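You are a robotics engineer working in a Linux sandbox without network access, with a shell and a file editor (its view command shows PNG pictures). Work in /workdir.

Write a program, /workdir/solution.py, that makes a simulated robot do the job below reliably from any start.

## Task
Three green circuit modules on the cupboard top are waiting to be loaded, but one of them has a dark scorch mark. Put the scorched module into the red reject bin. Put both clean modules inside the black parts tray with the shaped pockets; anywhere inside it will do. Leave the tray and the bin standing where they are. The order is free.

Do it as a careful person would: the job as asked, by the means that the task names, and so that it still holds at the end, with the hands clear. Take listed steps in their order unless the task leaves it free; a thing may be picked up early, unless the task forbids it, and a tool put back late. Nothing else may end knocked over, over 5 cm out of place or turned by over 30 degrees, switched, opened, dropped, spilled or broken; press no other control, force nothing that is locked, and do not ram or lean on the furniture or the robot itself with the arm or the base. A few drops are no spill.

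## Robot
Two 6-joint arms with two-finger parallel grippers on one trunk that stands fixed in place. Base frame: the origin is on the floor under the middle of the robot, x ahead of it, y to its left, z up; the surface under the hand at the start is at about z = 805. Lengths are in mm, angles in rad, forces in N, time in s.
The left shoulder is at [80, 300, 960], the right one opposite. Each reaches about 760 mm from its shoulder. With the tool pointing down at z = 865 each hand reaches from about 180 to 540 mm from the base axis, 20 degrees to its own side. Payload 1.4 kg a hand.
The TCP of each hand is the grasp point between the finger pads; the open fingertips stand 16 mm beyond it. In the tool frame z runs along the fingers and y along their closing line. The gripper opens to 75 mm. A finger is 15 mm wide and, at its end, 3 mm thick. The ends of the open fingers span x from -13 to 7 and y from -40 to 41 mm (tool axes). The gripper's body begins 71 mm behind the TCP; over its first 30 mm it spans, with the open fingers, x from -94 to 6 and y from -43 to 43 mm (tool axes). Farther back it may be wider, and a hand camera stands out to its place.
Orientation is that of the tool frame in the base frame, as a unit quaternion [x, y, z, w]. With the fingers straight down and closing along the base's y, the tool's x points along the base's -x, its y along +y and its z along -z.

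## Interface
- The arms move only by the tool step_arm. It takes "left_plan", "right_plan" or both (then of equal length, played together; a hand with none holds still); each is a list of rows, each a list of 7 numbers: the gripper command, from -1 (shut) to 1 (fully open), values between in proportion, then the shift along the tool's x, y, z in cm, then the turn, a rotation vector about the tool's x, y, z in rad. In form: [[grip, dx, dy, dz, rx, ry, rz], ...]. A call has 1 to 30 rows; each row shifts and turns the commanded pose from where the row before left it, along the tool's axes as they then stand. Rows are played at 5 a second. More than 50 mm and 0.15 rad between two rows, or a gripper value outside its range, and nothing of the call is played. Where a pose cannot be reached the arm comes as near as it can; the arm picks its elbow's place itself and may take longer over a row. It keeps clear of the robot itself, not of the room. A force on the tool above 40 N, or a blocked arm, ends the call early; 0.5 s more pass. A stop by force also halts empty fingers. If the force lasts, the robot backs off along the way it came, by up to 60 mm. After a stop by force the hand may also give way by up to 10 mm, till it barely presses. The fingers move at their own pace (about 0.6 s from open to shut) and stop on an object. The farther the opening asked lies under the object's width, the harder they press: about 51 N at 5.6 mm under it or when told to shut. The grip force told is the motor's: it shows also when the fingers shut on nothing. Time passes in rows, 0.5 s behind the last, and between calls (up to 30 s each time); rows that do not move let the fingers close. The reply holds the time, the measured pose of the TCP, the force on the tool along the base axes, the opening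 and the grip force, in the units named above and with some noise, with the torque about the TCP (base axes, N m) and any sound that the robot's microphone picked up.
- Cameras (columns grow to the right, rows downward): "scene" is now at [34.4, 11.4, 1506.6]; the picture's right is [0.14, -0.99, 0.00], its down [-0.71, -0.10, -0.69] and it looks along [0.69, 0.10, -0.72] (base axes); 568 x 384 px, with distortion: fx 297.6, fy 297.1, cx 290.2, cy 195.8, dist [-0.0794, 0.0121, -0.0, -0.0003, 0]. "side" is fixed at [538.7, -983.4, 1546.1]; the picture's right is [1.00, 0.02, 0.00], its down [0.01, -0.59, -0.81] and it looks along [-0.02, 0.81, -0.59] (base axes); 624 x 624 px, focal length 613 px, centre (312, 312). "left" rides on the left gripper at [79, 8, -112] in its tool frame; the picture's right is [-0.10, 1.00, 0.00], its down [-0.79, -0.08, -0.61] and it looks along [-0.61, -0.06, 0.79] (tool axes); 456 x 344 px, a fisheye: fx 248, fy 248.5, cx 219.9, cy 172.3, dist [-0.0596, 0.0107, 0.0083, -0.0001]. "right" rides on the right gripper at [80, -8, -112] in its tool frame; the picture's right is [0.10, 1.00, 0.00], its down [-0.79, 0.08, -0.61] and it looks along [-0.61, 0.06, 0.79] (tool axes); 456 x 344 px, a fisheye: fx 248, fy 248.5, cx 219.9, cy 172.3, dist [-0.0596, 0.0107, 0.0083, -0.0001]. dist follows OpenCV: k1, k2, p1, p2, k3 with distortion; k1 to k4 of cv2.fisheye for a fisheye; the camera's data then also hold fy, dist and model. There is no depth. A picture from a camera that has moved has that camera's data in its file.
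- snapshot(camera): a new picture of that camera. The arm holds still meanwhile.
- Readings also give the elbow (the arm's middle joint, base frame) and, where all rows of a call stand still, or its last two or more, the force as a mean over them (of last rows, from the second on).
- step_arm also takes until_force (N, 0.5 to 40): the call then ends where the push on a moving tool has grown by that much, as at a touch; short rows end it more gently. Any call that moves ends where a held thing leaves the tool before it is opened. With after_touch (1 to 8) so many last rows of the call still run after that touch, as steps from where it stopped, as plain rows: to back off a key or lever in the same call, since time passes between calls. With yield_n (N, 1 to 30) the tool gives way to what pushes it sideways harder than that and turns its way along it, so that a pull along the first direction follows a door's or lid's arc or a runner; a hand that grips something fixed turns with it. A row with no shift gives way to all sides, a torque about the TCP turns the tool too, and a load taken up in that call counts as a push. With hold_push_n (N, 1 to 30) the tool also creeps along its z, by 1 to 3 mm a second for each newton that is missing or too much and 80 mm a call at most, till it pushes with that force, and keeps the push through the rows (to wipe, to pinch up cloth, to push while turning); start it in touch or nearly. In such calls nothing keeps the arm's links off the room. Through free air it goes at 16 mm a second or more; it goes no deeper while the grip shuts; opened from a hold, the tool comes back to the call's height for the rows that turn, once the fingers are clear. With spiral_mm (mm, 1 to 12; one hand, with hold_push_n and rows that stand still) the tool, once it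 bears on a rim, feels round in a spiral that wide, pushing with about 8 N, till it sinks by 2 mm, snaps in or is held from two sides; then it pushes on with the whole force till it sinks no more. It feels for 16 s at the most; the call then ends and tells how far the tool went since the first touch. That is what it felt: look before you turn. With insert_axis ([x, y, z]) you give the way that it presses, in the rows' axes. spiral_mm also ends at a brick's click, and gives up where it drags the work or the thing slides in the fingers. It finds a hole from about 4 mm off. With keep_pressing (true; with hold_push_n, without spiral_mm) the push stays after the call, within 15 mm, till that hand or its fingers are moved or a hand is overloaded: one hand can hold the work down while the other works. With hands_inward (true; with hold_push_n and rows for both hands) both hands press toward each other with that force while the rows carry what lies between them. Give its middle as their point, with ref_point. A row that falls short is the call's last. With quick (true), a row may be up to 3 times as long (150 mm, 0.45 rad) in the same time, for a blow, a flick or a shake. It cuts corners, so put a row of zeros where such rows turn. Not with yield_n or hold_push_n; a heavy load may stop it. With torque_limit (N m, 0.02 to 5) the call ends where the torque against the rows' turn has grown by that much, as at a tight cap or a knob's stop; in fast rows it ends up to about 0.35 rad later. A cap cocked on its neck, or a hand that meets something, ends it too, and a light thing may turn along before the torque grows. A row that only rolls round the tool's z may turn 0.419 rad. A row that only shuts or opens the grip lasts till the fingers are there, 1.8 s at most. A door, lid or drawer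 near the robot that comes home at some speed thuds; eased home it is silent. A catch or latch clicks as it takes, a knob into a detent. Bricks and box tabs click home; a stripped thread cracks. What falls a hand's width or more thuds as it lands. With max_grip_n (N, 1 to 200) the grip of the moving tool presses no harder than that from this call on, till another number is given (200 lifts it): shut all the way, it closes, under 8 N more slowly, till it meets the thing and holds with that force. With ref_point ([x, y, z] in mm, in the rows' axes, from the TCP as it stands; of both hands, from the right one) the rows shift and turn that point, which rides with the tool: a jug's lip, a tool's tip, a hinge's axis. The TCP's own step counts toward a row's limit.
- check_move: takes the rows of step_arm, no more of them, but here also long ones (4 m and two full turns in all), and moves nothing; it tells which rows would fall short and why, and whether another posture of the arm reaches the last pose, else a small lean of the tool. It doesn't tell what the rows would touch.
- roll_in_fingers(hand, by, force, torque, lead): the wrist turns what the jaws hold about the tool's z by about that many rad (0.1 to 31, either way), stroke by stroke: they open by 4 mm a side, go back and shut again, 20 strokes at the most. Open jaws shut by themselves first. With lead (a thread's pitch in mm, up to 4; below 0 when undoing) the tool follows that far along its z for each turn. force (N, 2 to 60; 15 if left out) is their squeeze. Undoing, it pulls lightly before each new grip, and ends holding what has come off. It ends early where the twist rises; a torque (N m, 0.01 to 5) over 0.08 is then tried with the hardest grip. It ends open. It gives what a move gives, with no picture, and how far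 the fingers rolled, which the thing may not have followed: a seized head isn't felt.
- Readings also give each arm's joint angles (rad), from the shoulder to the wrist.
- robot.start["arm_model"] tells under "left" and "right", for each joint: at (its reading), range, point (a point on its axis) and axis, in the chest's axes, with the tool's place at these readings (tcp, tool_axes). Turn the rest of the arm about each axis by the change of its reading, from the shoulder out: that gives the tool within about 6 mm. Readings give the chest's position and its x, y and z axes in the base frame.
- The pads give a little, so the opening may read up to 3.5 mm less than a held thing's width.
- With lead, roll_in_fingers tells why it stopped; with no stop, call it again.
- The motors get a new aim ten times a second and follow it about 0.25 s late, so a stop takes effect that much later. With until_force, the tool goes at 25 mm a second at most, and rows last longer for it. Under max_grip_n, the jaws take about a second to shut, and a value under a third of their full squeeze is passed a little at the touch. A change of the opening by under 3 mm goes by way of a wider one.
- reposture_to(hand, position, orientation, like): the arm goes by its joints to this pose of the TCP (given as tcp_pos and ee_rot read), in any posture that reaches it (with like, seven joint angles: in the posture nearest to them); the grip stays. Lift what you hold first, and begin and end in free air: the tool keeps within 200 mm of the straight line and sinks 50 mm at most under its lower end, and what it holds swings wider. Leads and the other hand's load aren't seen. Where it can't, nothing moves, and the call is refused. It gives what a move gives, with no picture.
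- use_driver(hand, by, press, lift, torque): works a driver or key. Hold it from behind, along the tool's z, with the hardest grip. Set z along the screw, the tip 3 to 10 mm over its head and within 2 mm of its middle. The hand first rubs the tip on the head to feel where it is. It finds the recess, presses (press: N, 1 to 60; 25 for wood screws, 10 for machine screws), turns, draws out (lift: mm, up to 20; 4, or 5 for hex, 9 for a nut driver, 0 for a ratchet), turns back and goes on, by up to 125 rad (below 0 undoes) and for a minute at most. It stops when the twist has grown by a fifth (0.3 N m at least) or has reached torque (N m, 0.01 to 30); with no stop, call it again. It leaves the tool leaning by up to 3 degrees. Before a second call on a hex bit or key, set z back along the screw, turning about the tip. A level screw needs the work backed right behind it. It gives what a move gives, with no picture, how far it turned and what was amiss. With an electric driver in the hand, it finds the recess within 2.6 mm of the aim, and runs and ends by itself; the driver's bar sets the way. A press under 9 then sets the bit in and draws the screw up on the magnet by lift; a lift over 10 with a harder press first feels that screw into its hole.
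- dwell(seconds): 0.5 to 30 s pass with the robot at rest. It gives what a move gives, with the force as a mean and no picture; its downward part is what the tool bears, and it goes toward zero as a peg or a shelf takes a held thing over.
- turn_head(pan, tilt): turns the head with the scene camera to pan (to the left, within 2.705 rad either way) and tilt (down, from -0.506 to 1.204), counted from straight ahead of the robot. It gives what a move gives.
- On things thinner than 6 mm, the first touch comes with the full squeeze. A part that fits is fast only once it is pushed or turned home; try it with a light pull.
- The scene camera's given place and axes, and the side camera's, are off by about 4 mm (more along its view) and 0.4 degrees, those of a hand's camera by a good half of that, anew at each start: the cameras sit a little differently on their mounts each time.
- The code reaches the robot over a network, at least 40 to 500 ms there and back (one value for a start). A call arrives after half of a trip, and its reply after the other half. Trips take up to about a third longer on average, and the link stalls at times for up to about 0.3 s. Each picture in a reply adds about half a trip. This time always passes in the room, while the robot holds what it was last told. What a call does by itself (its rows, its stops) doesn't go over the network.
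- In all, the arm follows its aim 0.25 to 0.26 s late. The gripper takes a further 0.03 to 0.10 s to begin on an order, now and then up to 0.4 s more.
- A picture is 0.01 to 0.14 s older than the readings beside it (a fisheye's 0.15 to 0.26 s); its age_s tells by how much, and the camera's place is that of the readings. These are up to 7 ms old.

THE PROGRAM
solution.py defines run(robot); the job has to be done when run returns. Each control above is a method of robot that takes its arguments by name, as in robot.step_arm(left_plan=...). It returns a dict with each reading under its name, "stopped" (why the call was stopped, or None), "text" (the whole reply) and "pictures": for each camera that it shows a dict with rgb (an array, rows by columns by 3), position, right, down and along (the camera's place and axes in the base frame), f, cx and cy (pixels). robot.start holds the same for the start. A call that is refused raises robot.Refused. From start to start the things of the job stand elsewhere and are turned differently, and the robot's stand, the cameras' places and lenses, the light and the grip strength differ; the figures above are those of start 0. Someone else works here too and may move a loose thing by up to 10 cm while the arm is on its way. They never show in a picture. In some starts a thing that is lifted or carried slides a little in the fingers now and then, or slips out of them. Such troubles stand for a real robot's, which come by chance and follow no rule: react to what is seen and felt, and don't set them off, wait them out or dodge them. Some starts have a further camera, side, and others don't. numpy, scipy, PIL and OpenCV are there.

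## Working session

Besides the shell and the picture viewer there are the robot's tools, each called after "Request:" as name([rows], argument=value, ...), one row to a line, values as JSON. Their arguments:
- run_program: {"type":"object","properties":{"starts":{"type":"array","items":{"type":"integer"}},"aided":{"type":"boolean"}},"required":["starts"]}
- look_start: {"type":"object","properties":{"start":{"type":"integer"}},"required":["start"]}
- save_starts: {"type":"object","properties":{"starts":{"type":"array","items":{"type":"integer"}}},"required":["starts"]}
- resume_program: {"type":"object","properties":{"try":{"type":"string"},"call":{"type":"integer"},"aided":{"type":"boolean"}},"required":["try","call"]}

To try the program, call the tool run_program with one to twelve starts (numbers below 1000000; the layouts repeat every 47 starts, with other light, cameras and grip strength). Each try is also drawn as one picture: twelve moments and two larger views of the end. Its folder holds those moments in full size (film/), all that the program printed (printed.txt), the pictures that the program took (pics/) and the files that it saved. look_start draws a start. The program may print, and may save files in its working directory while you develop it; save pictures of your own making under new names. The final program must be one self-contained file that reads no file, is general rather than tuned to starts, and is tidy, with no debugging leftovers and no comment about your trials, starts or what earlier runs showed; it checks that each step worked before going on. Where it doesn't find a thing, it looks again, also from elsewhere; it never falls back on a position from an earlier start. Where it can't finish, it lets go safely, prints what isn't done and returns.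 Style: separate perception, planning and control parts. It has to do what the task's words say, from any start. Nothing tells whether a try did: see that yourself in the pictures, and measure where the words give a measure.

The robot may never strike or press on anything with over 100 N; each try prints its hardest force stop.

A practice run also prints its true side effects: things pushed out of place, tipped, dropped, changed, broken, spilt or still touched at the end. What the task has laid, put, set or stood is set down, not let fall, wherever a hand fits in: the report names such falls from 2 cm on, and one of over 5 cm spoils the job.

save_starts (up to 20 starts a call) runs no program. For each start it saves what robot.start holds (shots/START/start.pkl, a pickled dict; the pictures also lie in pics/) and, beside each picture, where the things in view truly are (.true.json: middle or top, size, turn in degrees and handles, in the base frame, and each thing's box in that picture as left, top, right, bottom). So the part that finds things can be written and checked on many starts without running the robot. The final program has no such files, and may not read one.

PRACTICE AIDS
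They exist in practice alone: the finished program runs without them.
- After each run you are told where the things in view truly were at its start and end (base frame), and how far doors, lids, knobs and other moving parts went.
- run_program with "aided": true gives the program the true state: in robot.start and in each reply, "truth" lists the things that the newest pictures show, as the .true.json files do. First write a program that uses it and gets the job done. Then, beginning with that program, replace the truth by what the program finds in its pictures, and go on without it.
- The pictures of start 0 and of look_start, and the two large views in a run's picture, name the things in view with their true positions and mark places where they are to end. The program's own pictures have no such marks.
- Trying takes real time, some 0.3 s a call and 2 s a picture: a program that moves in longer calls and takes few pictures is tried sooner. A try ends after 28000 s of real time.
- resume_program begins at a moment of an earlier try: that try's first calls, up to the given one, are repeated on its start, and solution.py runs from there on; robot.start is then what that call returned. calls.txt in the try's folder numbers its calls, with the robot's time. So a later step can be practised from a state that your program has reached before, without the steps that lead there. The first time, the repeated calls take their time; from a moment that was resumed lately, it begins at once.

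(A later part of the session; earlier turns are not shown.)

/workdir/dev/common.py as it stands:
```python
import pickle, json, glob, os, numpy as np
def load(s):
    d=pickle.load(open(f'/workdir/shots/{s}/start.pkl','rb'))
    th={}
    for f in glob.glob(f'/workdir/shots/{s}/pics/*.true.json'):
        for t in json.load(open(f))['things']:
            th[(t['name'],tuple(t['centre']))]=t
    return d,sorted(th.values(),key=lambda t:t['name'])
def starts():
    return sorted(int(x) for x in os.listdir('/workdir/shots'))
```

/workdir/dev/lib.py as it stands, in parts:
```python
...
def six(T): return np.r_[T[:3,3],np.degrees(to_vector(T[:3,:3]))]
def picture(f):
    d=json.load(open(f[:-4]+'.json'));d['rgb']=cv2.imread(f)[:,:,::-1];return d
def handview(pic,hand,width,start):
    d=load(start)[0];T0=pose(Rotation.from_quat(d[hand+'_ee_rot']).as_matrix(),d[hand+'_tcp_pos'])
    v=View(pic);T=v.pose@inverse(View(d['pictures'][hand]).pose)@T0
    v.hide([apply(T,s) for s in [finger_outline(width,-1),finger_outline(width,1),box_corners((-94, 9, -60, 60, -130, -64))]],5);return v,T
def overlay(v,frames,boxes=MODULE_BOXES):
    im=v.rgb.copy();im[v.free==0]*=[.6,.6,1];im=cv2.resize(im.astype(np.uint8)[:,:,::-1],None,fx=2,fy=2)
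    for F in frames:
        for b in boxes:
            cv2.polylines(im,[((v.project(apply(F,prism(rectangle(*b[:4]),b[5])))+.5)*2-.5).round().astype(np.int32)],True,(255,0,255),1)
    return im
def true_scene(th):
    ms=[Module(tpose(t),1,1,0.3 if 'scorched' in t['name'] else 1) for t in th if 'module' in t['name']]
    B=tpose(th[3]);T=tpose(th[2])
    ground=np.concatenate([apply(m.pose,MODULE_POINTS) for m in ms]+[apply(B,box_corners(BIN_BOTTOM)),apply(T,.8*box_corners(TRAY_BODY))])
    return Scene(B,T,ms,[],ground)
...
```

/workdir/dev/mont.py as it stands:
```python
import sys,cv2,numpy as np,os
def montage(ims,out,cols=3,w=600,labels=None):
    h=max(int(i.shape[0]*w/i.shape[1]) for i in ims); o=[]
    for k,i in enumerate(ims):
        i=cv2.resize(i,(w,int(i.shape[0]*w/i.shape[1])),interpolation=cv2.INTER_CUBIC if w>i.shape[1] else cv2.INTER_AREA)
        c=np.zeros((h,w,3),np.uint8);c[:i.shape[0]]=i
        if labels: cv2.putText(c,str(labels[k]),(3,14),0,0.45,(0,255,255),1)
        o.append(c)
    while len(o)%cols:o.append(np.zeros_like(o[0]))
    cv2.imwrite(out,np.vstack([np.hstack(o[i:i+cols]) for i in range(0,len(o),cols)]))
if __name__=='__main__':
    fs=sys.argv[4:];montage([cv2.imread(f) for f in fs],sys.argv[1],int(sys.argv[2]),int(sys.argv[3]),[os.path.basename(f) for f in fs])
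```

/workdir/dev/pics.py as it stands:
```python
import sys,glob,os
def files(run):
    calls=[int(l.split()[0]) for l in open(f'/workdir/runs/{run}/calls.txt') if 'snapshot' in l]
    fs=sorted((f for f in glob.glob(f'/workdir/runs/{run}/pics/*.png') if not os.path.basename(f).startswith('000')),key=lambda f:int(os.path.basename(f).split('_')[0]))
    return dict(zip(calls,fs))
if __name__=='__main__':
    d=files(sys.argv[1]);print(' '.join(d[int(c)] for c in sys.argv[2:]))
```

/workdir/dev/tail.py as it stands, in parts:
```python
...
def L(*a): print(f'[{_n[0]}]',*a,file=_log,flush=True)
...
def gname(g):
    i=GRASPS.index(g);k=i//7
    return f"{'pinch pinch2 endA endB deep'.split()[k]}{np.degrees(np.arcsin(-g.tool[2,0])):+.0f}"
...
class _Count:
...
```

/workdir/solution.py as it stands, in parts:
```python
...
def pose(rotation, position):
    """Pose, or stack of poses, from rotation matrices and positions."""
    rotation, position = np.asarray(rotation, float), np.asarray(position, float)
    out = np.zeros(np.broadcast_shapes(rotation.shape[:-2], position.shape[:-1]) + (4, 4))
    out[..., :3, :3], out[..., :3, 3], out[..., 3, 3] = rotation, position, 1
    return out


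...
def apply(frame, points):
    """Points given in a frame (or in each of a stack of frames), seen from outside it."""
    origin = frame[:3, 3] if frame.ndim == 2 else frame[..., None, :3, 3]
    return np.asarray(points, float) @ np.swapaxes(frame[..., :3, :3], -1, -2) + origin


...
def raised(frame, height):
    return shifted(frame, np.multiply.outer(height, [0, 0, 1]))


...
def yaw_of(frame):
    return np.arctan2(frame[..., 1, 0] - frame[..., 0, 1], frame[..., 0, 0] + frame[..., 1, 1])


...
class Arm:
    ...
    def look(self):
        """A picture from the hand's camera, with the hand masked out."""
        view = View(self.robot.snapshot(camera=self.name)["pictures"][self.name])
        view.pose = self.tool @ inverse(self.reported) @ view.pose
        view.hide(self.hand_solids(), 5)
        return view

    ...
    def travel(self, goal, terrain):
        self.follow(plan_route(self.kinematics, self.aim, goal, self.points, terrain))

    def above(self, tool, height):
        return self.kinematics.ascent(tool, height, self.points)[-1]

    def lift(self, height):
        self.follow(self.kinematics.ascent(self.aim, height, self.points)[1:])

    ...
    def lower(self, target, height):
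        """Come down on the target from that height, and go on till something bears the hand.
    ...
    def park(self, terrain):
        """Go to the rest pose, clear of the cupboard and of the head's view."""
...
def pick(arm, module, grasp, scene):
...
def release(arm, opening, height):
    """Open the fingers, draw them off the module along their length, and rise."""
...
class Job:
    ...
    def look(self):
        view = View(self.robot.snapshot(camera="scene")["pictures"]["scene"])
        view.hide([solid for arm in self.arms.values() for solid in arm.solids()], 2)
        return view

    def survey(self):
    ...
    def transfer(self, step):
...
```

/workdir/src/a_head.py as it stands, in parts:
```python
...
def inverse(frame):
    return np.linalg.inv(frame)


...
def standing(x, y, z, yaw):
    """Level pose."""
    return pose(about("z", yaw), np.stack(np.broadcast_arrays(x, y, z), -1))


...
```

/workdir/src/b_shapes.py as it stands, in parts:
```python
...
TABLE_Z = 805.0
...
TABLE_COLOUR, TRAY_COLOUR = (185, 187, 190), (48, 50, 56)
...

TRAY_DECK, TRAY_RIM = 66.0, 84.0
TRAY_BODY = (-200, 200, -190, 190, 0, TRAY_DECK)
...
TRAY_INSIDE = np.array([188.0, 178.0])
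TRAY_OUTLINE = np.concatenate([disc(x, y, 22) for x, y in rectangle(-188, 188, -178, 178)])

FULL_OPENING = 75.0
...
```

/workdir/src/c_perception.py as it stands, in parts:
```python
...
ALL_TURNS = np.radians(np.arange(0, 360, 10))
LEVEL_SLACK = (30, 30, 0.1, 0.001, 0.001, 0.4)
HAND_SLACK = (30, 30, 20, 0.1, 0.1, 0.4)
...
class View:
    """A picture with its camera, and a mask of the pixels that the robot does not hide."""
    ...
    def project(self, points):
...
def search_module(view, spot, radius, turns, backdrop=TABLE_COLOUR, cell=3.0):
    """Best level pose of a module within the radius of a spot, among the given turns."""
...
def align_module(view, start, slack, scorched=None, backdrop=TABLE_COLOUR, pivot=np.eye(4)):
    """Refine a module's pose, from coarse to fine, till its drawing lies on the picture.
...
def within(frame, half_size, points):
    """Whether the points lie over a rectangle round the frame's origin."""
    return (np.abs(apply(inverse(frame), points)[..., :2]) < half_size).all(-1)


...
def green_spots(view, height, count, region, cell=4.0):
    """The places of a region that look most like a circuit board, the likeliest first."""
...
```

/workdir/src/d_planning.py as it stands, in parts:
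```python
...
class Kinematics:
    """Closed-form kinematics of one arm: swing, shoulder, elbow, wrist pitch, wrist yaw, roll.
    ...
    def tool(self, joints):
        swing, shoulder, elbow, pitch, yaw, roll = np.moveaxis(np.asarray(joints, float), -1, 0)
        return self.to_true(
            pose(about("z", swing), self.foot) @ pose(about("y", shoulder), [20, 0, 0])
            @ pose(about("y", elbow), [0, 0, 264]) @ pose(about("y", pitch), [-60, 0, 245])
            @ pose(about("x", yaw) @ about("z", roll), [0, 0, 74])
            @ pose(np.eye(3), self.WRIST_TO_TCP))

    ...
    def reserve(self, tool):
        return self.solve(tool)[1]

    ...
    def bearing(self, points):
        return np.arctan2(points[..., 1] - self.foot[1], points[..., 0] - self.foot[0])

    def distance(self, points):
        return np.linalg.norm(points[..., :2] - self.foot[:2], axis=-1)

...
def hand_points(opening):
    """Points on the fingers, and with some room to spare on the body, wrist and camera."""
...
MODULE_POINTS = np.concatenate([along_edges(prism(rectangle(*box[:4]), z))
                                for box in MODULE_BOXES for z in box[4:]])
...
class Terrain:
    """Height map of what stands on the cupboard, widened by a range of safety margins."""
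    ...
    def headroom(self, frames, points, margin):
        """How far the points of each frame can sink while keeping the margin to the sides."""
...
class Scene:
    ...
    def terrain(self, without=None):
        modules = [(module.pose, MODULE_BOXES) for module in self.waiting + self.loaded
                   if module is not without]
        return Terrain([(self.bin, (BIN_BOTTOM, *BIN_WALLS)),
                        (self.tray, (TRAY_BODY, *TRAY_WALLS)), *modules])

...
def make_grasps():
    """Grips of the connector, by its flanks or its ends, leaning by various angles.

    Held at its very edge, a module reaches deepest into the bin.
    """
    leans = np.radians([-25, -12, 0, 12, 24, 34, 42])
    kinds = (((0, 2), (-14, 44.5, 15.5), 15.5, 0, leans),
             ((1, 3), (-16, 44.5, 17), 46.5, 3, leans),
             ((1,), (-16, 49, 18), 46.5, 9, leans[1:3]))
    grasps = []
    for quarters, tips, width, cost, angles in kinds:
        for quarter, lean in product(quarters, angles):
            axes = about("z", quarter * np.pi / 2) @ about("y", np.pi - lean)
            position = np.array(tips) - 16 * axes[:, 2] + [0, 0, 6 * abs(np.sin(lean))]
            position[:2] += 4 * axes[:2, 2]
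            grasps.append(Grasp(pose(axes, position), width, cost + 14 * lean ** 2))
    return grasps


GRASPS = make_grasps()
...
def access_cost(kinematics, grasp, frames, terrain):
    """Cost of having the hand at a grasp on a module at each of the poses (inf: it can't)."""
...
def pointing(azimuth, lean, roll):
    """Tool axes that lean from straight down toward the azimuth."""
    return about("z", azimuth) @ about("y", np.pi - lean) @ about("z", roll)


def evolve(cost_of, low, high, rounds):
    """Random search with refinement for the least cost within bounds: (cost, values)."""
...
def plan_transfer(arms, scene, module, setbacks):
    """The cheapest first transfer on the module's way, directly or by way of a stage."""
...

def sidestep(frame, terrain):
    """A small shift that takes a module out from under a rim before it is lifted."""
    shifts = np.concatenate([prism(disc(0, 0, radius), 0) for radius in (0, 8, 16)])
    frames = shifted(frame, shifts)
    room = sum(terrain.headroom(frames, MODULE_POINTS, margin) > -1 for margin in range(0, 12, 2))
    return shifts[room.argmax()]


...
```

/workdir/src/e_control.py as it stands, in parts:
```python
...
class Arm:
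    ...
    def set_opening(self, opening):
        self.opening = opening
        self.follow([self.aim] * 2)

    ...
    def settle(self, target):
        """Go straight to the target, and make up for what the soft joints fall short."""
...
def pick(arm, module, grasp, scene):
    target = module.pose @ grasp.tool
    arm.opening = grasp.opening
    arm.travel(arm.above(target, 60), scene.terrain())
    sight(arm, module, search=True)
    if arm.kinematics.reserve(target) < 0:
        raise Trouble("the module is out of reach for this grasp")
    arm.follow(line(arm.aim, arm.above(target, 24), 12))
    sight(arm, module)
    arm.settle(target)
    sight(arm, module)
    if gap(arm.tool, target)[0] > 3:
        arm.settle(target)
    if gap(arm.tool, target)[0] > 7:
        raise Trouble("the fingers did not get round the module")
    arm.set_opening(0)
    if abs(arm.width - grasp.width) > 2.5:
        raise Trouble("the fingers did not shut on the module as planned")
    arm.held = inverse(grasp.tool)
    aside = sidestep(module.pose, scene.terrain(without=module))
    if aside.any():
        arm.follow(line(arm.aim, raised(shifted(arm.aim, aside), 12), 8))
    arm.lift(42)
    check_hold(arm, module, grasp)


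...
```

View /workdir/runs/011_start14/film.png

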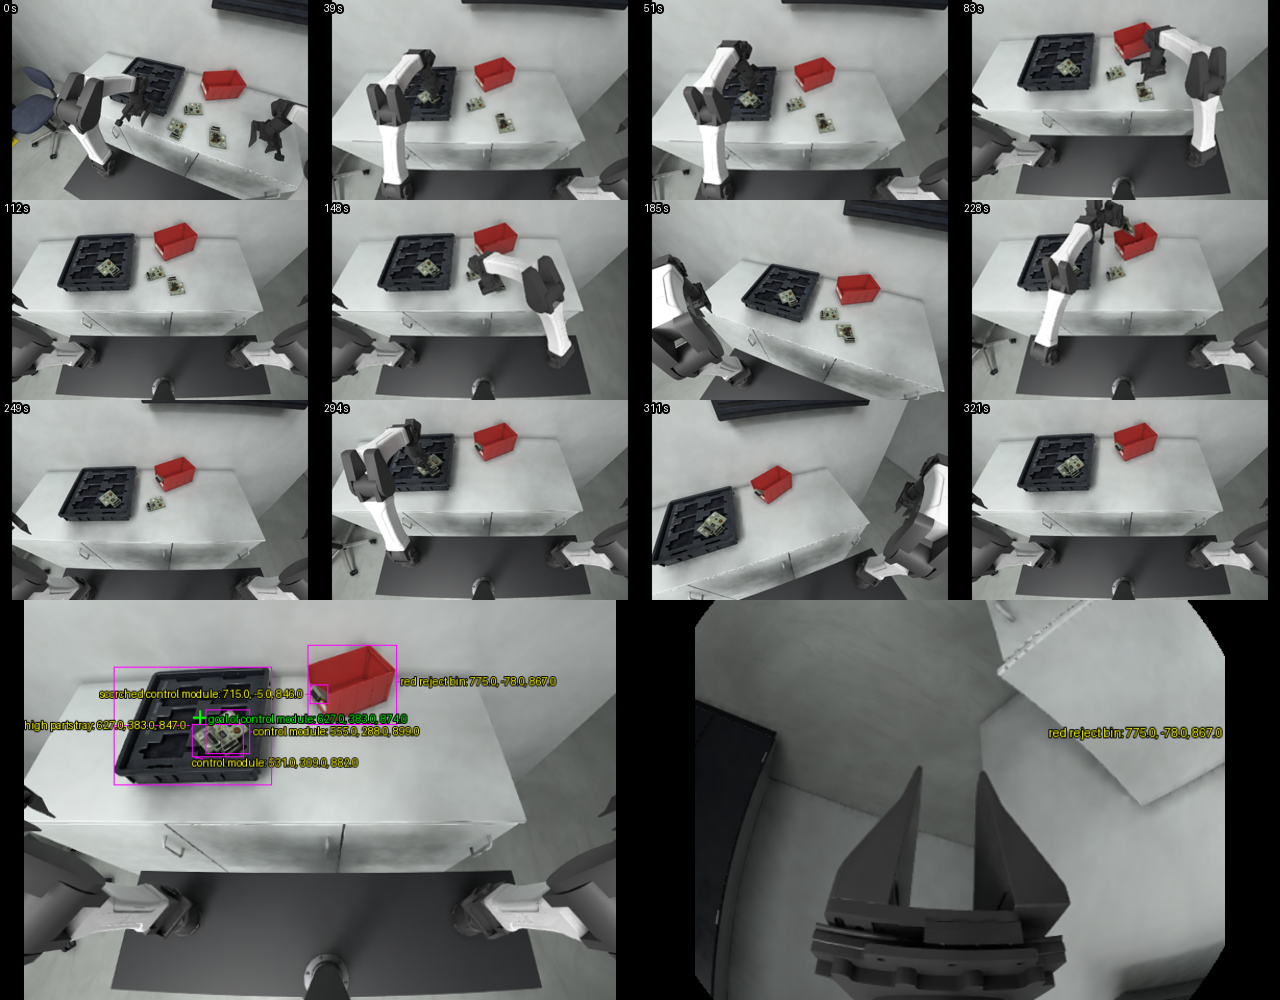

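```bash
cd /workdir && grep -E "^\[(2[1-9]|3[0-1]|11[89]|120)\]" runs/011_start14/log.txt | cut -c1-120; for s in 4 19; do echo; grep -B6 -A2 "TROUBLE" runs/011_start$s/log.txt | cut -c1-120; done; cat > dev/t7.py <<'EOF'
from lib import *
from pics import files
F=files('011_start14');ims=[]
for c in F:
    if 'scene' in F[c] and (33<c<41 or c>162):
        v=View(picture(F[c]));tray=standing(629,377,805,0)
        for sp in green_spots(v,871,4,lambda p:within(tray,TRAY_INSIDE,p)):
            st=search_module(v,sp,42,ALL_TURNS,TRAY_COLOUR)
            o=[align_module(v,st,sl,backdrop=TRAY_COLOUR) for sl in (LEVEL_SLACK,(30,30,2,.1,.1,.4))]
            print(c,sp,*[f'{six(m.pose)} {m.match:.2f}' for m in o])
        p=v.project(np.array([540,310,880.])).astype(int);ims.append(cv2.resize(v.rgb[p[1]-40:p[1]+40,p[0]-40:p[0]+40,::-1],None,fx=3,fy=3,interpolation=cv2.INTER_CUBIC))
cv2.imwrite('/workdir/view/a.png',np.hstack(ims))
EOF
cd dev; python3 t7.py
```

```text
[21] STILL bin 0.96 0.96 0
[21] STILL tray 0.64 0.63 8
[22]     move 4 [519.5 278.1 906.9] lag [-3.2 -1.3 -9.9] F [7.6, -1.0, 0.6] w 15.2
[23]     move 2 [522.4 279.2 903.8] lag [-1.3 -0.6 -1.4] F [6.4, -0.4, 3.0] w 15.2
[24]     move 2 [522.6 279.2 901.1] lag [-0.6 -0.5  7.9] F [8.2, -1.5, 6.5] w 15.2
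[25]     move 1 [520.8 279.5 902.1] lag [-2.4 -0.2 -1.1] F [-10.9, -0.4, -3.5] w 15.2
[27] lower over -3.0775167750158516 pred [542.8 320.3 882.5] yaw 138 tilt 0 low 867 true ([539.0, 312.0, 887.0], 137.0, 
[28]     move 2 [520.8 278.6 902.2] lag [-2.4 -1.1 -1. ] F [-0.3, -0.2, 0.1] w 28.3
[29]     move 3 [517.2 280.2 921.4] lag [-1.1 -0.6 -6.4] F [-1.1, -0.6, -2.1] w 28.3
[30]     move 3 [518.6 280.3 975.8] lag [ 0.3 -0.5  3. ] F [-9.1, 0.8, -3.5] w 28.3
[31]     move 17 [ 199.1  522.4 1062.7] lag [-0.6  0.8  0.1] F [3.9, 2.3, 3.4] w 28.3
[118] SOUND heard: thud
[118] TROUBLE in follow the left arm stopped: stopped in row 4 (left hand): the held thing left the tool; the commanded 
[118] TROUBLE in lower the left arm stopped: stopped in row 4 (left hand): the held thing left the tool; the commanded p
[119]     move 2 [ 727.2   22.  1051.5] lag [-0.4 -0.1 -1.5] F [-2.1, 0.6, -0.5] w 74.8
[120]     move 4 [ 716.4   30.5 1055.2] lag [ 0.9 -2.3 -8.1] F [15.7, -5.6, 4.0] w 74.8

[55]     move 1 [ 468.3 -415.9  837.5] lag [14.6  1.4  7.8] F [4.6, 0.5, 0.6] w 45.4
[56]     move 1 [ 465.3 -416.8  837.4] lag [16.   0.7  8.6] F [4.6, 0.1, 0.1] w 45.4
[56]   settle err [ 2.4 -0.6  1. ] ang 3.7 lead [-13.5  -1.3  -7.6] res 63
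[57]     move 2 [ 460.4 -415.6  834.2] lag [11.1  1.9  5.4] F [1.6, 1.9, 0.2] w 15.6
[58]     move 3 [ 444.2 -413.6  860.3] lag [ -5.1   3.9 -10.5] F [0.2, 0.0, -2.8] w 15.6
[59]   align m0.03 s0.91 [ 0.1 -0.   0.3 -0.   0.2  0. ]
[59] TROUBLE in check_hold the module is not in the fingers as it should be
[60]     move 2 [ 444.8 -413.6  860.8] lag [ -4.5   3.9 -10. ] F [0.0, 0.7, -2.6] w 46.0
[61]     move 4 [ 438.1 -407.9  880.7] lag [ 1.6 -0.8 -2.1] F [3.7, -1.7, -1.2] w 46.0

[115]     move 2 [519.7 -50.6 833.4] lag [ 4.9 -2.6  1.3] F [0.9, 0.2, -0.3] w 15.7
[116]     move 3 [510.9 -43.6 859.4] lag [ -3.9   4.4 -14.7] F [-8.1, 7.1, -2.8] w 15.7
[117]   align m0.77 s0.86 [ 0.9 -0.6  3.4  0.4  0.8  0.1]
[117] hold slid 3.3884554637980653 w 15.7
[118]     move 28 [612.4 374.  928.2] lag [-2.7  0.8 -5.9] F [11.0, 0.8, 1.5] w 15.3
[119]   align m0.05 s0.87 [-0.3 -0.  -0.3  0.   0.4 -0. ]
[119] TROUBLE in check_hold the module is not in the fingers as it should be
[120]     move 2 [607.4 372.6 918.8] lag [ -7.7  -0.6 -15.3] F [4.5, 1.0, 0.7] w 45.2
[121]     move 3 [600.7 371.9 935.3] lag [ 1.8  0.6 -7. ] F [6.2, 0.8, 0.1] w 45.2
34 [544. 324. 871.] [540.01 315.3  871.    -0.    -0.   136.79] 0.51 [537.61 313.79 870.15  -4.66 -15.6  137.54] 0.82
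36 [536. 324. 871.] [538.73 316.13 871.    -0.    -0.   136.87] 0.48 [537.01 314.92 869.78  -5.14 -15.4  137.52] 0.84
36 [604. 344. 871.] [ 605.1   350.31  871.      0.      0.   -179.85] 0.36 [609.02 347.5  871.11 -11.7    4.76 173.34] 0.33
38 [544. 320. 871.] [540.54 314.2  871.    -0.    -0.   136.81] 0.51 [538.33 313.02 870.12  -4.88 -15.98 137.57] 0.82
40 [540. 324. 871.] [540.98 315.95 871.    -0.    -0.   136.44] 0.47 [538.65 314.36 870.18  -5.68 -15.58 137.26] 0.83
40 [608. 344. 871.] [ 612.29  354.36  871.     -0.      0.   -132.39] 0.29 [ 611.03  355.17  871.4    -3.3     8.42 -127.62] 0.30
164 [588. 300. 871.] [567.55 295.97 871.     0.    -0.01  42.13] 0.59 [572.4  299.93 871.46   5.26 -13.73  43.58] 0.84
164 [520. 336. 871.] [567.58 296.01 871.     0.    -0.01  42.14] 0.59 [572.35 299.92 871.5    5.29 -13.72  43.61] 0.84
164 [536. 252. 871.] [567.59 296.01 871.     0.    -0.01  42.14] 0.59 [572.37 299.91 871.47   5.25 -13.7   43.58] 0.84[ WARN:0@5.434] global loadsave.cpp:1063 imwrite_ Unsupported depth image for selected encoder is fallbacked to CV_8U.
```

View /workdir/view/a.png

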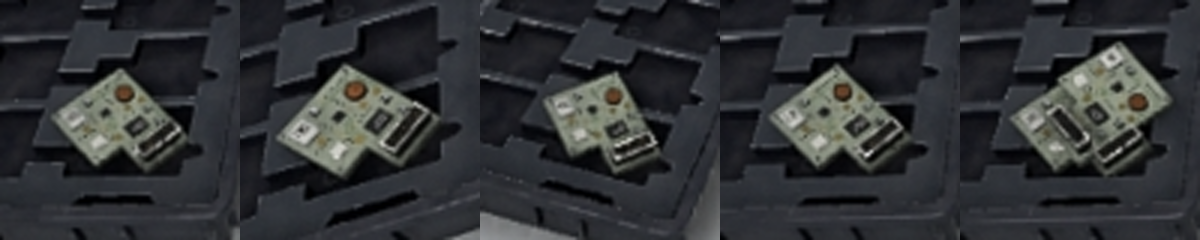

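```bash
cd /workdir && python3 dev/mont.py view/a.png 3 456 $(python3 dev/pics.py 011_start4 59) $(python3 dev/pics.py 011_start19 117 119); grep -E "^\[(4[4-9]|5[0-5])\]" runs/011_start4/log.txt | cut -c1-120
```

```text
[44] SURVEY bin [ 813.  -385.3  805.    25.1] tray [622.1 204.9 805.   82.9]
[44]    wait [ 473.5 -233.3  805.  -122.5] m0.91 s1.00 sh1.03
[44]    wait [ 479.5 -373.6  805.   146.7] m0.91 s1.00 sh0.28
[44]    wait [ 690.9 -145.1  805.   118.3] m0.90 s1.00 sh0.86
[44]    wait [ 455.3 -465.2  805.   -35.1] m0.69 s1.00 sh1.01
[44] PLAN Transfer right c [ 455.3 -465.2  805.   -35.1] $51 pinch+42 None
[45]     move 14 [ 464.5 -416.   900.1] lag [1.6 0.2 3.7] F [1.6, -1.4, 2.6] w 45.6
[46]   align m0.62 s1.00 [ 6.7 -3.  -1.5 -5.6  0.7 -1.8]
[46]   align m0.62 s1.00 [ 2.3 -2.5 -0.7 -6.4  0.6 -1.8]
[46] sight shift [ -2.1 -12.5   3.8] skew [-5.4 -2.6  0.5]
[47]     move 4 [ 459.4 -415.8  858.3] lag [-3.4  0.3 -2.1] F [-3.6, -0.8, 2.7] w 45.6
[48]   align m0.56 s1.00 [ 0.5 -2.8 -3.4  1.3  3.6  0.6]
[48] sight shift [-2.4 -6.9  4.5] skew [-4.  -6.1  0.3]
[49]     move 3 [ 464.1 -414.6  839.7] lag [-0.9  1.7  2. ] F [-3.4, 1.4, 0.8] w 45.6
[50]     move 1 [ 465.2 -416.1  839.2] lag [1.2 1.4 4.1] F [-0.3, 0.6, 2.1] w 45.6
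[51]     move 1 [ 465.2 -416.4  837.9] lag [3.  1.1 5. ] F [1.0, 0.8, 2.5] w 45.6
[52]     move 1 [ 465.8 -416.5  837.9] lag [5.5 0.8 6.2] F [4.4, -0.2, 1.8] w 45.5
[52]   settle err [ 2.9 -0.4  1.5] ang 1.0 lead [-2.6 -1.2 -4.7] res 70
[53]   align m0.53 s0.97 [-0.9 -2.2 -1.9  1.3  0.6  1.2]
[53] sight shift [ 0.8 -5.2  5.1] skew [-2.3 -6.7  0.4]
[54]     move 1 [ 469.  -415.4  837.7] lag [10.4  1.3  7. ] F [3.4, 2.0, 3.1] w 45.4
[55]     move 1 [ 468.3 -415.9  837.5] lag [14.6  1.4  7.8] F [4.6, 0.5, 0.6] w 45.4
```

View /workdir/view/a.png

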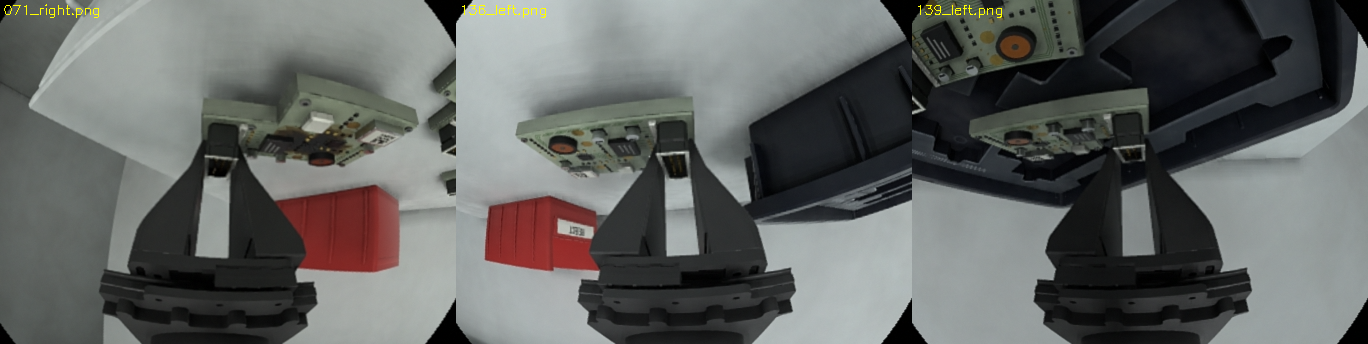

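```bash
cd /workdir && python3 - <<'EOF'
p='src/d_planning.py';s=open(p).read()
s=s.replace('def sidestep(','''def plan_lookout(kinematics, spot, terrain):
    """Cost and tool pose for looking down on a spot with the hand's camera."""
    points = hand_points(FULL_OPENING)

    def cost_of(joints):
        tools = kinematics.tool(joints)
        ray = spot - apply(tools, [HAND_CAMERA])[:, 0]
        ray /= np.linalg.norm(ray, axis=1, keepdims=True)
        aside = np.arccos(np.einsum("ni,ni->n", ray, tools[:, :3, :3] @ CLEAR_SIGHT))
        beyond = kinematics.distance(apply(tools, points)).max(-1) - kinematics.distance(spot)
        return (300 * (aside - 0.3).clip(0) + 100 * np.arccos(-ray[:, 2]) + beyond.clip(0)
                + 3 * (70 - terrain.headroom(tools, points, 30)).clip(0)
                + (TABLE_Z + 170 - tools[:, 2, 3]).clip(0))

    side = kinematics.bearing(spot)
    cost, joints = evolve(cost_of, (side - 0.4, 0, 0.6, -1.3, -1.1, -1.9),
                          (side + 0.4, 1.3, 2.0, 1.3, 1.1, 1.9), 10)
    return cost, kinematics.tool(joints)


def sidestep(''')
open(p,'w').write(s)
p='src/b_shapes.py';s=open(p).read()
s=s.replace('PALM = ','''HAND_CAMERA = (80, 0, -112)
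CLEAR_SIGHT = np.array([-0.34, 0, 0.94])     # where that camera sees past the fingers
PALM = ''')
open(p,'w').write(s)
EOF
cat > dev/x6.py <<'EOF'
def run(robot):
    _R[0]=robot=_Count(robot);job=Job(robot)
    for arm in job.arms.values(): arm.lift(110);arm.park(Terrain([]))
    job.survey();sc=job.scene;K={n:a.kinematics for n,a in job.arms.items()}
    m=[m for m in sc.waiting if m.scorched][0];st=plan_transfer(K,sc,m,Counter());job.transfer(st);job.arms[st.hand].park(sc.terrain())
    for arm in job.arms.values():
        c,T=plan_lookout(arm.kinematics,sc.bin[:3,3],sc.terrain());L('LOOKOUT',c,six(T));arm.travel(T,sc.terrain());arm.look();L('PIC');arm.park(sc.terrain())
    for _ in range(2):
        job.survey();sc=job.scene;m=min(sc.waiting,key=lambda m:m.pose[0,3]);ter=sc.terrain(m)
        n,g=min(((n,g) for n in K for g in GRASPS[14:16]),key=lambda w:access_cost(K[w[0]],w[1],m.pose[None],ter)[0]);arm=job.arms[n];L(n,gname(g),access_cost(K[n],g,m.pose[None],ter))
        try: pick(arm,m,g,sc);break
        except Trouble: arm.park(sc.terrain())
    k=arm.kinematics;p=m.pose[:3,3]+[60,0,0];T=pose(pointing(k.bearing(p),1.55,0),p);T=raised(T,805-apply(T@arm.held,MODULE_POINTS)[:,2].min());L('res',k.reserve(T))
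    arm.travel(arm.above(T,40),ter);arm.lower(T,40);release(arm,70,60);arm.park(ter);job.look();L('PIC')
    c,T=plan_lookout(k,p,ter);arm.travel(T,ter);arm.look();L('PIC');arm.park(ter)
EOF
cat src/*.py dev/tail.py dev/x6.py > solution.py; cd dev; python3 - <<'EOF'
from lib import *
for s in range(34):
    sc=true_scene(load(s)[1]);m=min([m for m in sc.waiting if not m.scorched],key=lambda m:m.pose[0,3]);ter=sc.terrain(m)
    r=[(sd,gname(g)) for sd in (1,-1) for g in GRASPS[14:16] if access_cost(Kinematics(sd),g,m.pose[None],ter)[0]<9]
    if r:print(s,m.pose[:3,3],r,sc.bin[:3,3],np.degrees(yaw_of(sc.bin)))
EOF
```

```text
1 [ 439. -167.  805.] [(-1, 'endA-25'), (-1, 'endA-12')] [ 676. -305.  805.] -96.00000000000001
3 [399. 119. 805.] [(1, 'endA-12')] [ 806. -152.  805.] -29.000000000000004
7 [431.  59. 805.] [(-1, 'endA-25'), (-1, 'endA-12')] [ 662. -183.  805.] 156.0
12 [456.  39. 805.] [(1, 'endA-12')] [ 695. -226.  805.] -168.0
13 [356.  80. 805.] [(1, 'endA-12')] [ 716. -123.  805.] 9.0
14 [388. 106. 805.] [(-1, 'endA-25'), (-1, 'endA-12')] [775. -77. 805.] -152.0
15 [ 369. -120.  805.] [(-1, 'endA-12')] [ 549. -469.  805.] -88.0
16 [ 386. -183.  805.] [(-1, 'endA-25'), (-1, 'endA-12')] [ 636. -318.  805.] 23.0
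18 [ 406. -184.  805.] [(-1, 'endA-12')] [ 682. -294.  805.] 177.0
24 [ 312. -177.  805.] [(-1, 'endA-25'), (-1, 'endA-12')] [ 613. -379.  805.] 127.00000000000001
26 [ 402. -143.  805.] [(-1, 'endA-25'), (-1, 'endA-12')] [ 634. -415.  805.] -49.00000000000001
28 [359. -93. 805.] [(-1, 'endA-25'), (-1, 'endA-12')] [ 677. -400.  805.] 65.0
```

Request:
run_program(starts=[16], aided=true)

```text
start 16: the program crashed; ended at 159 s after 84 calls; force stops 0; side effects: high is still touched; picture: runs/012_start16/film.png
truly, at the start (base frame, mm): scorched control module middle [382.0, -316.0, 820.0], turned 73.0 degrees; red reject bin middle [636.0, -318.0, 867.0], turned 23.0 degrees; control module middle [386.0, -183.0, 820.0], turned 178.0 degrees; high parts tray middle [545.0, 297.0, 847.0], turned -67.0 degrees; control module middle [646.0, -111.0, 820.0], turned 77.0 degrees
truly, at the end (base frame, mm): scorched control module middle [626.0, -307.0, 824.0], turned -160.0 degrees; red reject bin middle [636.0, -318.0, 867.0], turned 23.0 degrees; control module middle [163.0, -502.0, 1022.0], turned -148.0 degrees; high parts tray middle [545.0, 297.0, 847.0], turned -67.0 degrees; control module middle [646.0, -111.0, 820.0], turned 77.0 degrees
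truly, parts that move: right stock cupboard door turns from 0 (shut) to 88 (open) degrees: 0 at the start, 0 to 0 on the way, 0 at the end
Traceback (most recent call last):
  File "solution.py", line 1390, in run
    k=arm.kinematics;p=m.pose[:3,3]+[60,0,0];T=pose(pointing(k.bearing(p),1.55,0),p);T=raised(T,805-apply(T@arm.held,MODULE_POINTS)[:,2].min());L('res',k.reserve(T))
                                                                                                          ~^~~~~~~~~
ValueError: matmul: Input operand 1 does not have enough dimensions (has 0, gufunc core with signature (n?,k),(k,m?)->(n?,m?) requires 1)
```

```bash
cd /workdir && r=$(ls runs | tail -1); grep -E "LOOKOUT|PIC|lower|TROUBLE|res [0-9.]{5}" runs/$r/log.txt | cut -c1-160; python3 dev/mont.py view/a.png 2 568 $(python3 dev/pics.py $r $(grep PIC runs/$r/log.txt | tr -dc '0-9\n'))
```

```text
[41] lower over -3.734477297019339 pred [ 628.2 -301.2  836.4] yaw -158 tilt 20 low 804 true ([622.0, -307.0, 838.0], -159.0, 14, [809.0, 866.0])
[46] LOOKOUT 61.13199072975266 [ 507.8 -135.3 1149.3  -83.3  129.6  -81.7]
[48] PIC
[50] LOOKOUT 13.85934791717703 [ 595.3 -310.4 1021.8  133.   -84.1   44.6]
[52] PIC
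```

View /workdir/view/a.png

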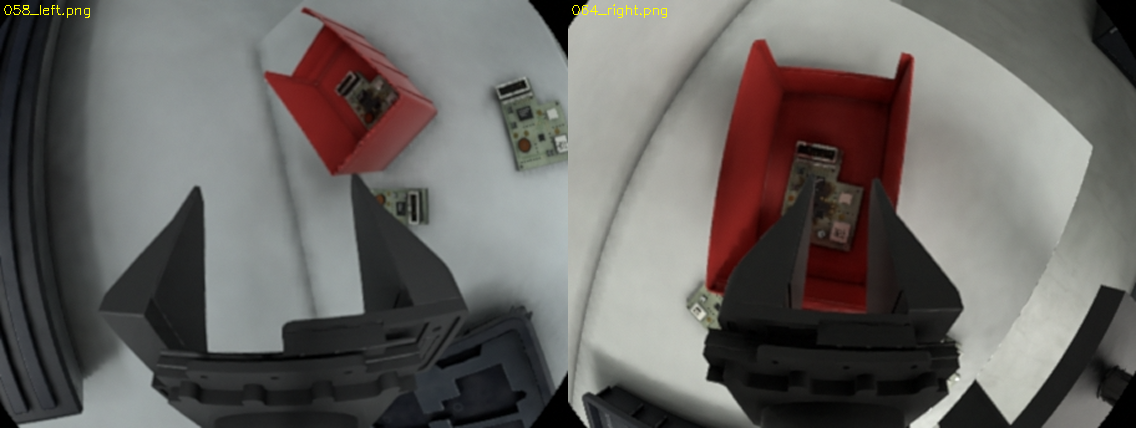

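```bash
cd /workdir && r=$(ls runs | tail -1); grep -E "^\[(5[5-9]|[678][0-9])\]" runs/$r/log.txt | cut -c1-130; python3 dev/mont.py view/a.png 2 568 runs/$r/film/1[01]*
```

```text
[56] SURVEY bin [ 638.2 -322.5  805.    23.1] tray [556.5 299.3 805.  112.7]
[56]    wait [ 385.7 -182.7  805.   177.5] m0.92 s1.00 sh0.99
[56]    wait [ 646.3 -113.2  805.    76.8] m0.88 s1.00 sh0.93
[56] right endA-25 [0.]
[57]     move 16 [ 398.6 -234.4  901.6] lag [-1.  -1.4  2.6] F [0.3, -1.7, 0.4] w 75.1
[58]   align m0.83 s1.00 [ 0.3 -2.  -5.3 -5.5 -2.6 -1.3]
[58] sight shift [-8.5  7.2 14.4] skew [-3.8 -7.2 -1.5]
[59]     move 4 [ 399.2 -233.6  864.4] lag [-0.3 -0.7  1.4] F [-1.3, 1.5, 1.7] w 75.1
[60]   align m0.73 s1.00 [ 3.1 -3.9 -0.5  0.3  0.1 -0.4]
[60] sight shift [-5.2  2.9 14.6] skew [-3.5 -6.9 -1.7]
[61]     move 3 [ 401.3 -235.4  841.5] lag [ 1.6 -2.8  3.3] F [0.2, -0.2, 2.8] w 75.1
[62]     move 1 [ 401.6 -235.1  841.1] lag [ 3.4 -4.5  4.8] F [2.2, -3.2, 3.9] w 74.8
[63]     move 1 [ 401.7 -234.7  840.9] lag [ 5.2 -5.8  6.3] F [1.5, -3.1, 3.7] w 74.8
[64]     move 1 [ 401.4 -234.2  840.8] lag [ 6.6 -6.7  7.6] F [2.6, -4.4, 3.8] w 74.8
[64]   settle err [ 1.9 -1.2  1.7] ang 1.5 lead [-4.7  5.5 -5.9] res 60
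[65]   align m0.74 s0.99 [ 1.5 -3.8  1.2  0.5 -0.4  0.1]
[65] sight shift [-4.2 -1.2 13. ] skew [-3.9 -6.4 -1.9]
[66]     move 1 [ 401.8 -237.2  838.7] lag [ 8.4 -9.9  7.3] F [2.4, -6.7, 3.2] w 75.0
[67]     move 1 [ 401.4 -235.5  838.5] lag [  9.8 -11.6   6.9] F [1.0, -6.2, 4.2] w 75.0
[67]   settle err [ 1.9 -2.6 -0.5] ang 3.1 lead [-7.9  9.  -7.4] res 58
[68]     move 2 [ 399.6 -227.8  838.4] lag [ 8.  -3.9  6.8] F [1.1, -1.1, 2.5] w 53.2
[69]     move 23 [ 196.6 -514.4 1076.9] lag [ 3.3  1.  -5. ] F [1.7, 0.3, -1.3] w 53.2
[78] SURVEY bin [ 638.6 -323.7  805.    23. ] tray [556.  297.7 805.  112.6]
[78]    wait [ 646.8 -114.5  805.    76.8] m0.90 s1.00 sh0.86
[78] left endA-25 [inf]
[80]     move 34 [567.3 -66.9 893.4] lag [0.7 0.1 7.5] F [3.0, -4.2, -0.5] w 75.1
[81]   align m0.87 s0.97 [-0.6  1.2  1.7 -1.  -1.   2.8]
[81] sight shift [ 5.3 -0.8 -0.8] skew [-1.1 -2.1  2.1]
[83]     move 32 [ 203.   516.7 1069.7] lag [0.2 3.3 1.6] F [2.2, 2.9, 3.8] w 75.1
```

View /workdir/view/a.png

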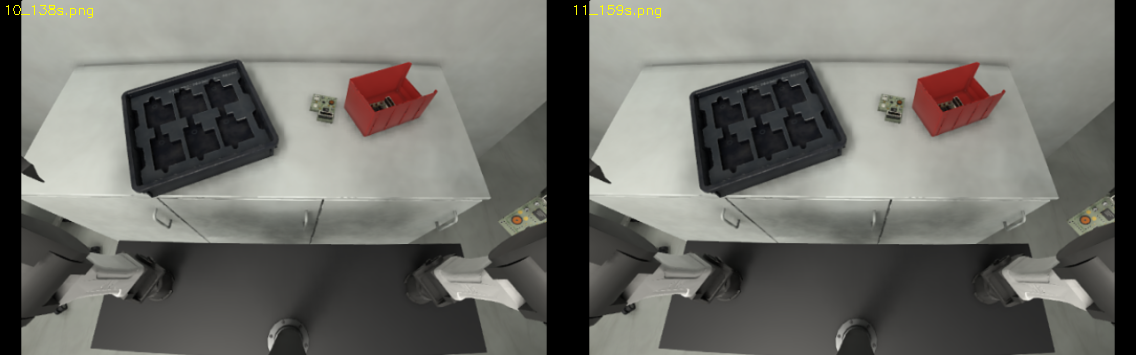

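```bash
cd /workdir/dev && cat > t8.py <<'EOF'
from lib import *
from pics import files
F=files('012_start16');ims=[];M=standing(385.7,-182.7,805,np.radians(177.5))
for c in (58,60,65):
    v,T=handview(picture(F[c]),'right',75,16)
    st=search_module(v,M[:3,3],54,yaw_of(M)+np.radians([-12,-6,0,6,12]));m=align_module(v,st,HAND_SLACK,False);t=M@inverse(m.pose)@T
    print(c,m.match,m.seen,t[:3,3]-T[:3,3],six(inverse(T)@t)[3:],T[:3,3]);ims.append(cv2.resize(overlay(v,[m.pose]),None,fx=.65,fy=.65))
cv2.imwrite('/workdir/view/a.png',np.hstack(ims))
EOF
python3 t8.py; grep -E "sight|PLAN" ../runs/012_start16/log.txt | head -4
```

```text
58 0.8373392224311829 1.0 [-8.25  7.   14.19] [-3.61 -7.06 -1.36] [ 401.61 -235.64  898.32]
60 0.7467461228370667 1.0 [-2.95  1.37  8.82] [-0.71 -4.25 -0.21] [ 407.89 -239.94  850.2 ]
65 0.7493345737457275 0.9925424244730233 [-3.88 -1.22 12.3 ] [-2.98 -6.08 -1.13] [ 406.82 -236.29  826.66]
[10] sight shift [-0.7  4.6  5.3] skew [-1.  -2.2  1. ]
[12] sight shift [-1.7  3.8  4.5] skew [-1.6 -1.8  0.7]
[17] sight shift [-2.5  1.7  3.6] skew [-2.  -1.7  0.8]
[58] sight shift [-8.5  7.2 14.4] skew [-3.8 -7.2 -1.5]
```

View /workdir/view/a.png

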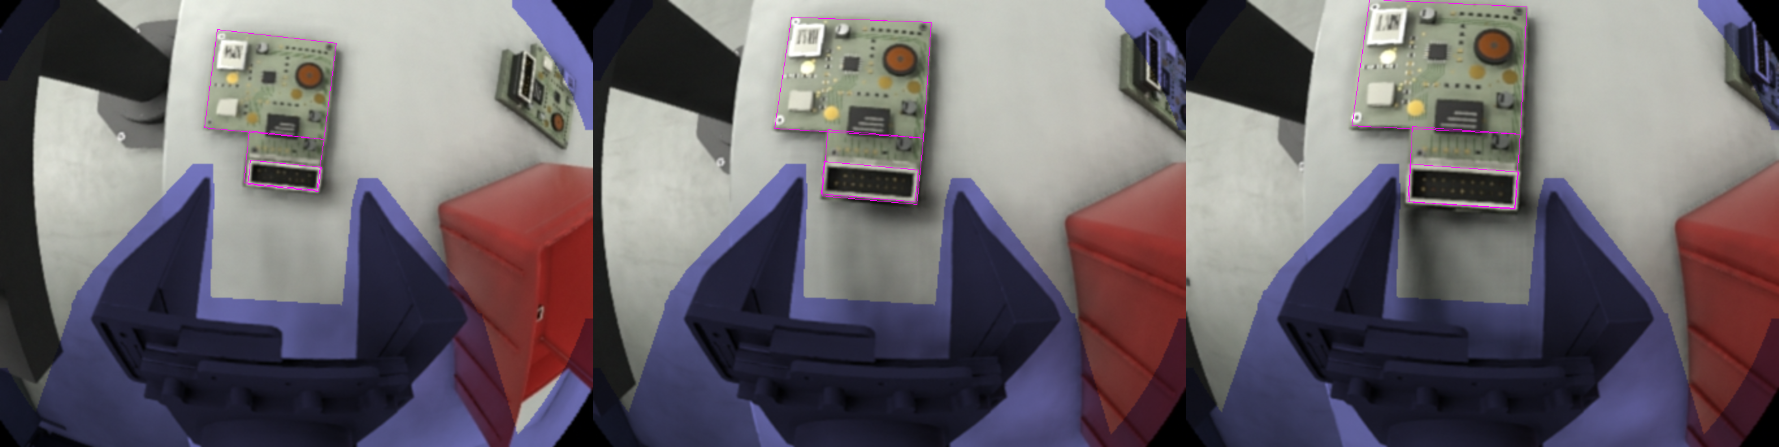

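```bash
cd /workdir && python3 - <<'EOF'
p='src/d_planning.py';s=open(p).read()
s=s.replace('(-16, 44.5, 17), 46.5','(-16, 44.5, 19), 45.5').replace('(-16, 49, 18), 46.5','(-16, 49, 19), 45.5')
s=s.replace('(aside - 0.3)','(aside - 0.2)')
open(p,'w').write(s)
p='src/b_shapes.py';s=open(p).read()
s=s.replace('[-0.34, 0, 0.94]','[-0.28, 0, 0.96]')
a=s.index('TRAY_DECK,');b=s.index('TRAY_OUTLINE')
s=s[:a]+'''# The tray is so nearly square that its walls are given room for either quarter turn.
TRAY_DECK, TRAY_RIM, TRAY_INSIDE, TRAY_OUTSIDE = 66.0, 84.0, 180.0, 208.0
TRAY_BODY = (-200, 200, -190, 190, 0, TRAY_DECK)
TRAY_WALLS = ((-208, -180, -208, 208, 0, TRAY_RIM), (180, 208, -208, 208, 0, TRAY_RIM),
              (-208, 208, -208, -180, 0, TRAY_RIM), (-208, 208, 180, 208, 0, TRAY_RIM))
'''+s[b:]
open(p,'w').write(s)

p='src/e_control.py';s=open(p).read()
s=s.replace('''    arm.set_opening(0)
    if abs(arm.width - grasp.width) > 2.5:
''','''    arm.set_opening(0)
    if arm.width > grasp.width + 5:     # the tips have caught the board under the connector
        arm.set_opening(grasp.opening)
        arm.lift(30)
        arm.settle(raised(target, 5))
        arm.set_opening(0)
    if abs(arm.width - grasp.width) > 2.5:
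''')
open(p,'w').write(s)
EOF
sed -i '/^    for arm in job.arms.values():$/,+1d' dev/x6.py; cat src/*.py dev/tail.py dev/x6.py > solution.py
```

```text
(no output)
```

Request:
run_program(starts=[16], aided=true)

```text
start 16: the program crashed; ended at 141 s after 82 calls; force stops 0; side effects: high is still touched; picture: runs/013_start16/film.png
truly, at the start (base frame, mm): scorched control module middle [382.0, -316.0, 820.0], turned 73.0 degrees; red reject bin middle [636.0, -318.0, 867.0], turned 23.0 degrees; control module middle [386.0, -183.0, 820.0], turned 178.0 degrees; high parts tray middle [545.0, 297.0, 847.0], turned -67.0 degrees; control module middle [646.0, -111.0, 820.0], turned 77.0 degrees
truly, at the end (base frame, mm): scorched control module middle [648.0, -328.0, 824.0], turned 20.0 degrees; red reject bin middle [636.0, -318.0, 867.0], turned 23.0 degrees; control module middle [165.0, -502.0, 1012.0], turned -145.0 degrees; high parts tray middle [545.0, 297.0, 847.0], turned -67.0 degrees; control module middle [718.0, -63.0, 820.0], turned 78.0 degrees
truly, parts that move: right stock cupboard door turns from 0 (shut) to 88 (open) degrees: 0 at the start, 0 to 0 on the way, 0 at the end
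Traceback (most recent call last):
  File "solution.py", line 1393, in run
    k=arm.kinematics;p=m.pose[:3,3]+[60,0,0];T=pose(pointing(k.bearing(p),1.55,0),p);T=raised(T,805-apply(T@arm.held,MODULE_POINTS)[:,2].min());L('res',k.reserve(T))
                                                                                                          ~^~~~~~~~~
ValueError: matmul: Input operand 1 does not have enough dimensions (has 0, gufunc core with signature (n?,k),(k,m?)->(n?,m?) requires 1)
```

```bash
cd /workdir && r=$(ls runs | tail -1); grep -E "LOOKOUT|PIC|lower|TROUBLE|hold|res [0-9.]{5}" runs/$r/log.txt | cut -c1-160; python3 dev/mont.py view/a.png 2 700 $(python3 dev/pics.py $r $(grep PIC runs/$r/log.txt | tr -dc '0-9\n'))
```

```text
[22] hold slid 2.6596818041568895 w 15.9
[24] hold slid 2.532788687958714 w 15.9
[41] lower over 6.250433773300529 pred [ 646.3 -330.7  853.4] yaw 21 tilt 38 low 815 true ([642.0, -329.0, 847.0], 22.0, 37, [809.0, 886.0])Traceback (most recent call last):
  File "/workdir/dev/mont.py", line 12, in <module>
    fs=sys.argv[4:];montage([cv2.imread(f) for f in fs],sys.argv[1],int(sys.argv[2]),int(sys.argv[3]),[os.path.basename(f) for f in fs])
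                    ~~~~~~~^^^^^^^^^^^^^^^^^^^^^^^^^^^^^^^^^^^^^^^^^^^^^^^^^^^^^^^^^^^^^^^^^^^^^^^^^^^^^^^^^^^^^^^^^^^^^^^^^^^^^^^^^^^^^
  File "/workdir/dev/mont.py", line 3, in montage
    h=max(int(i.shape[0]*w/i.shape[1]) for i in ims); o=[]
ValueError: max() iterable argument is empty
```

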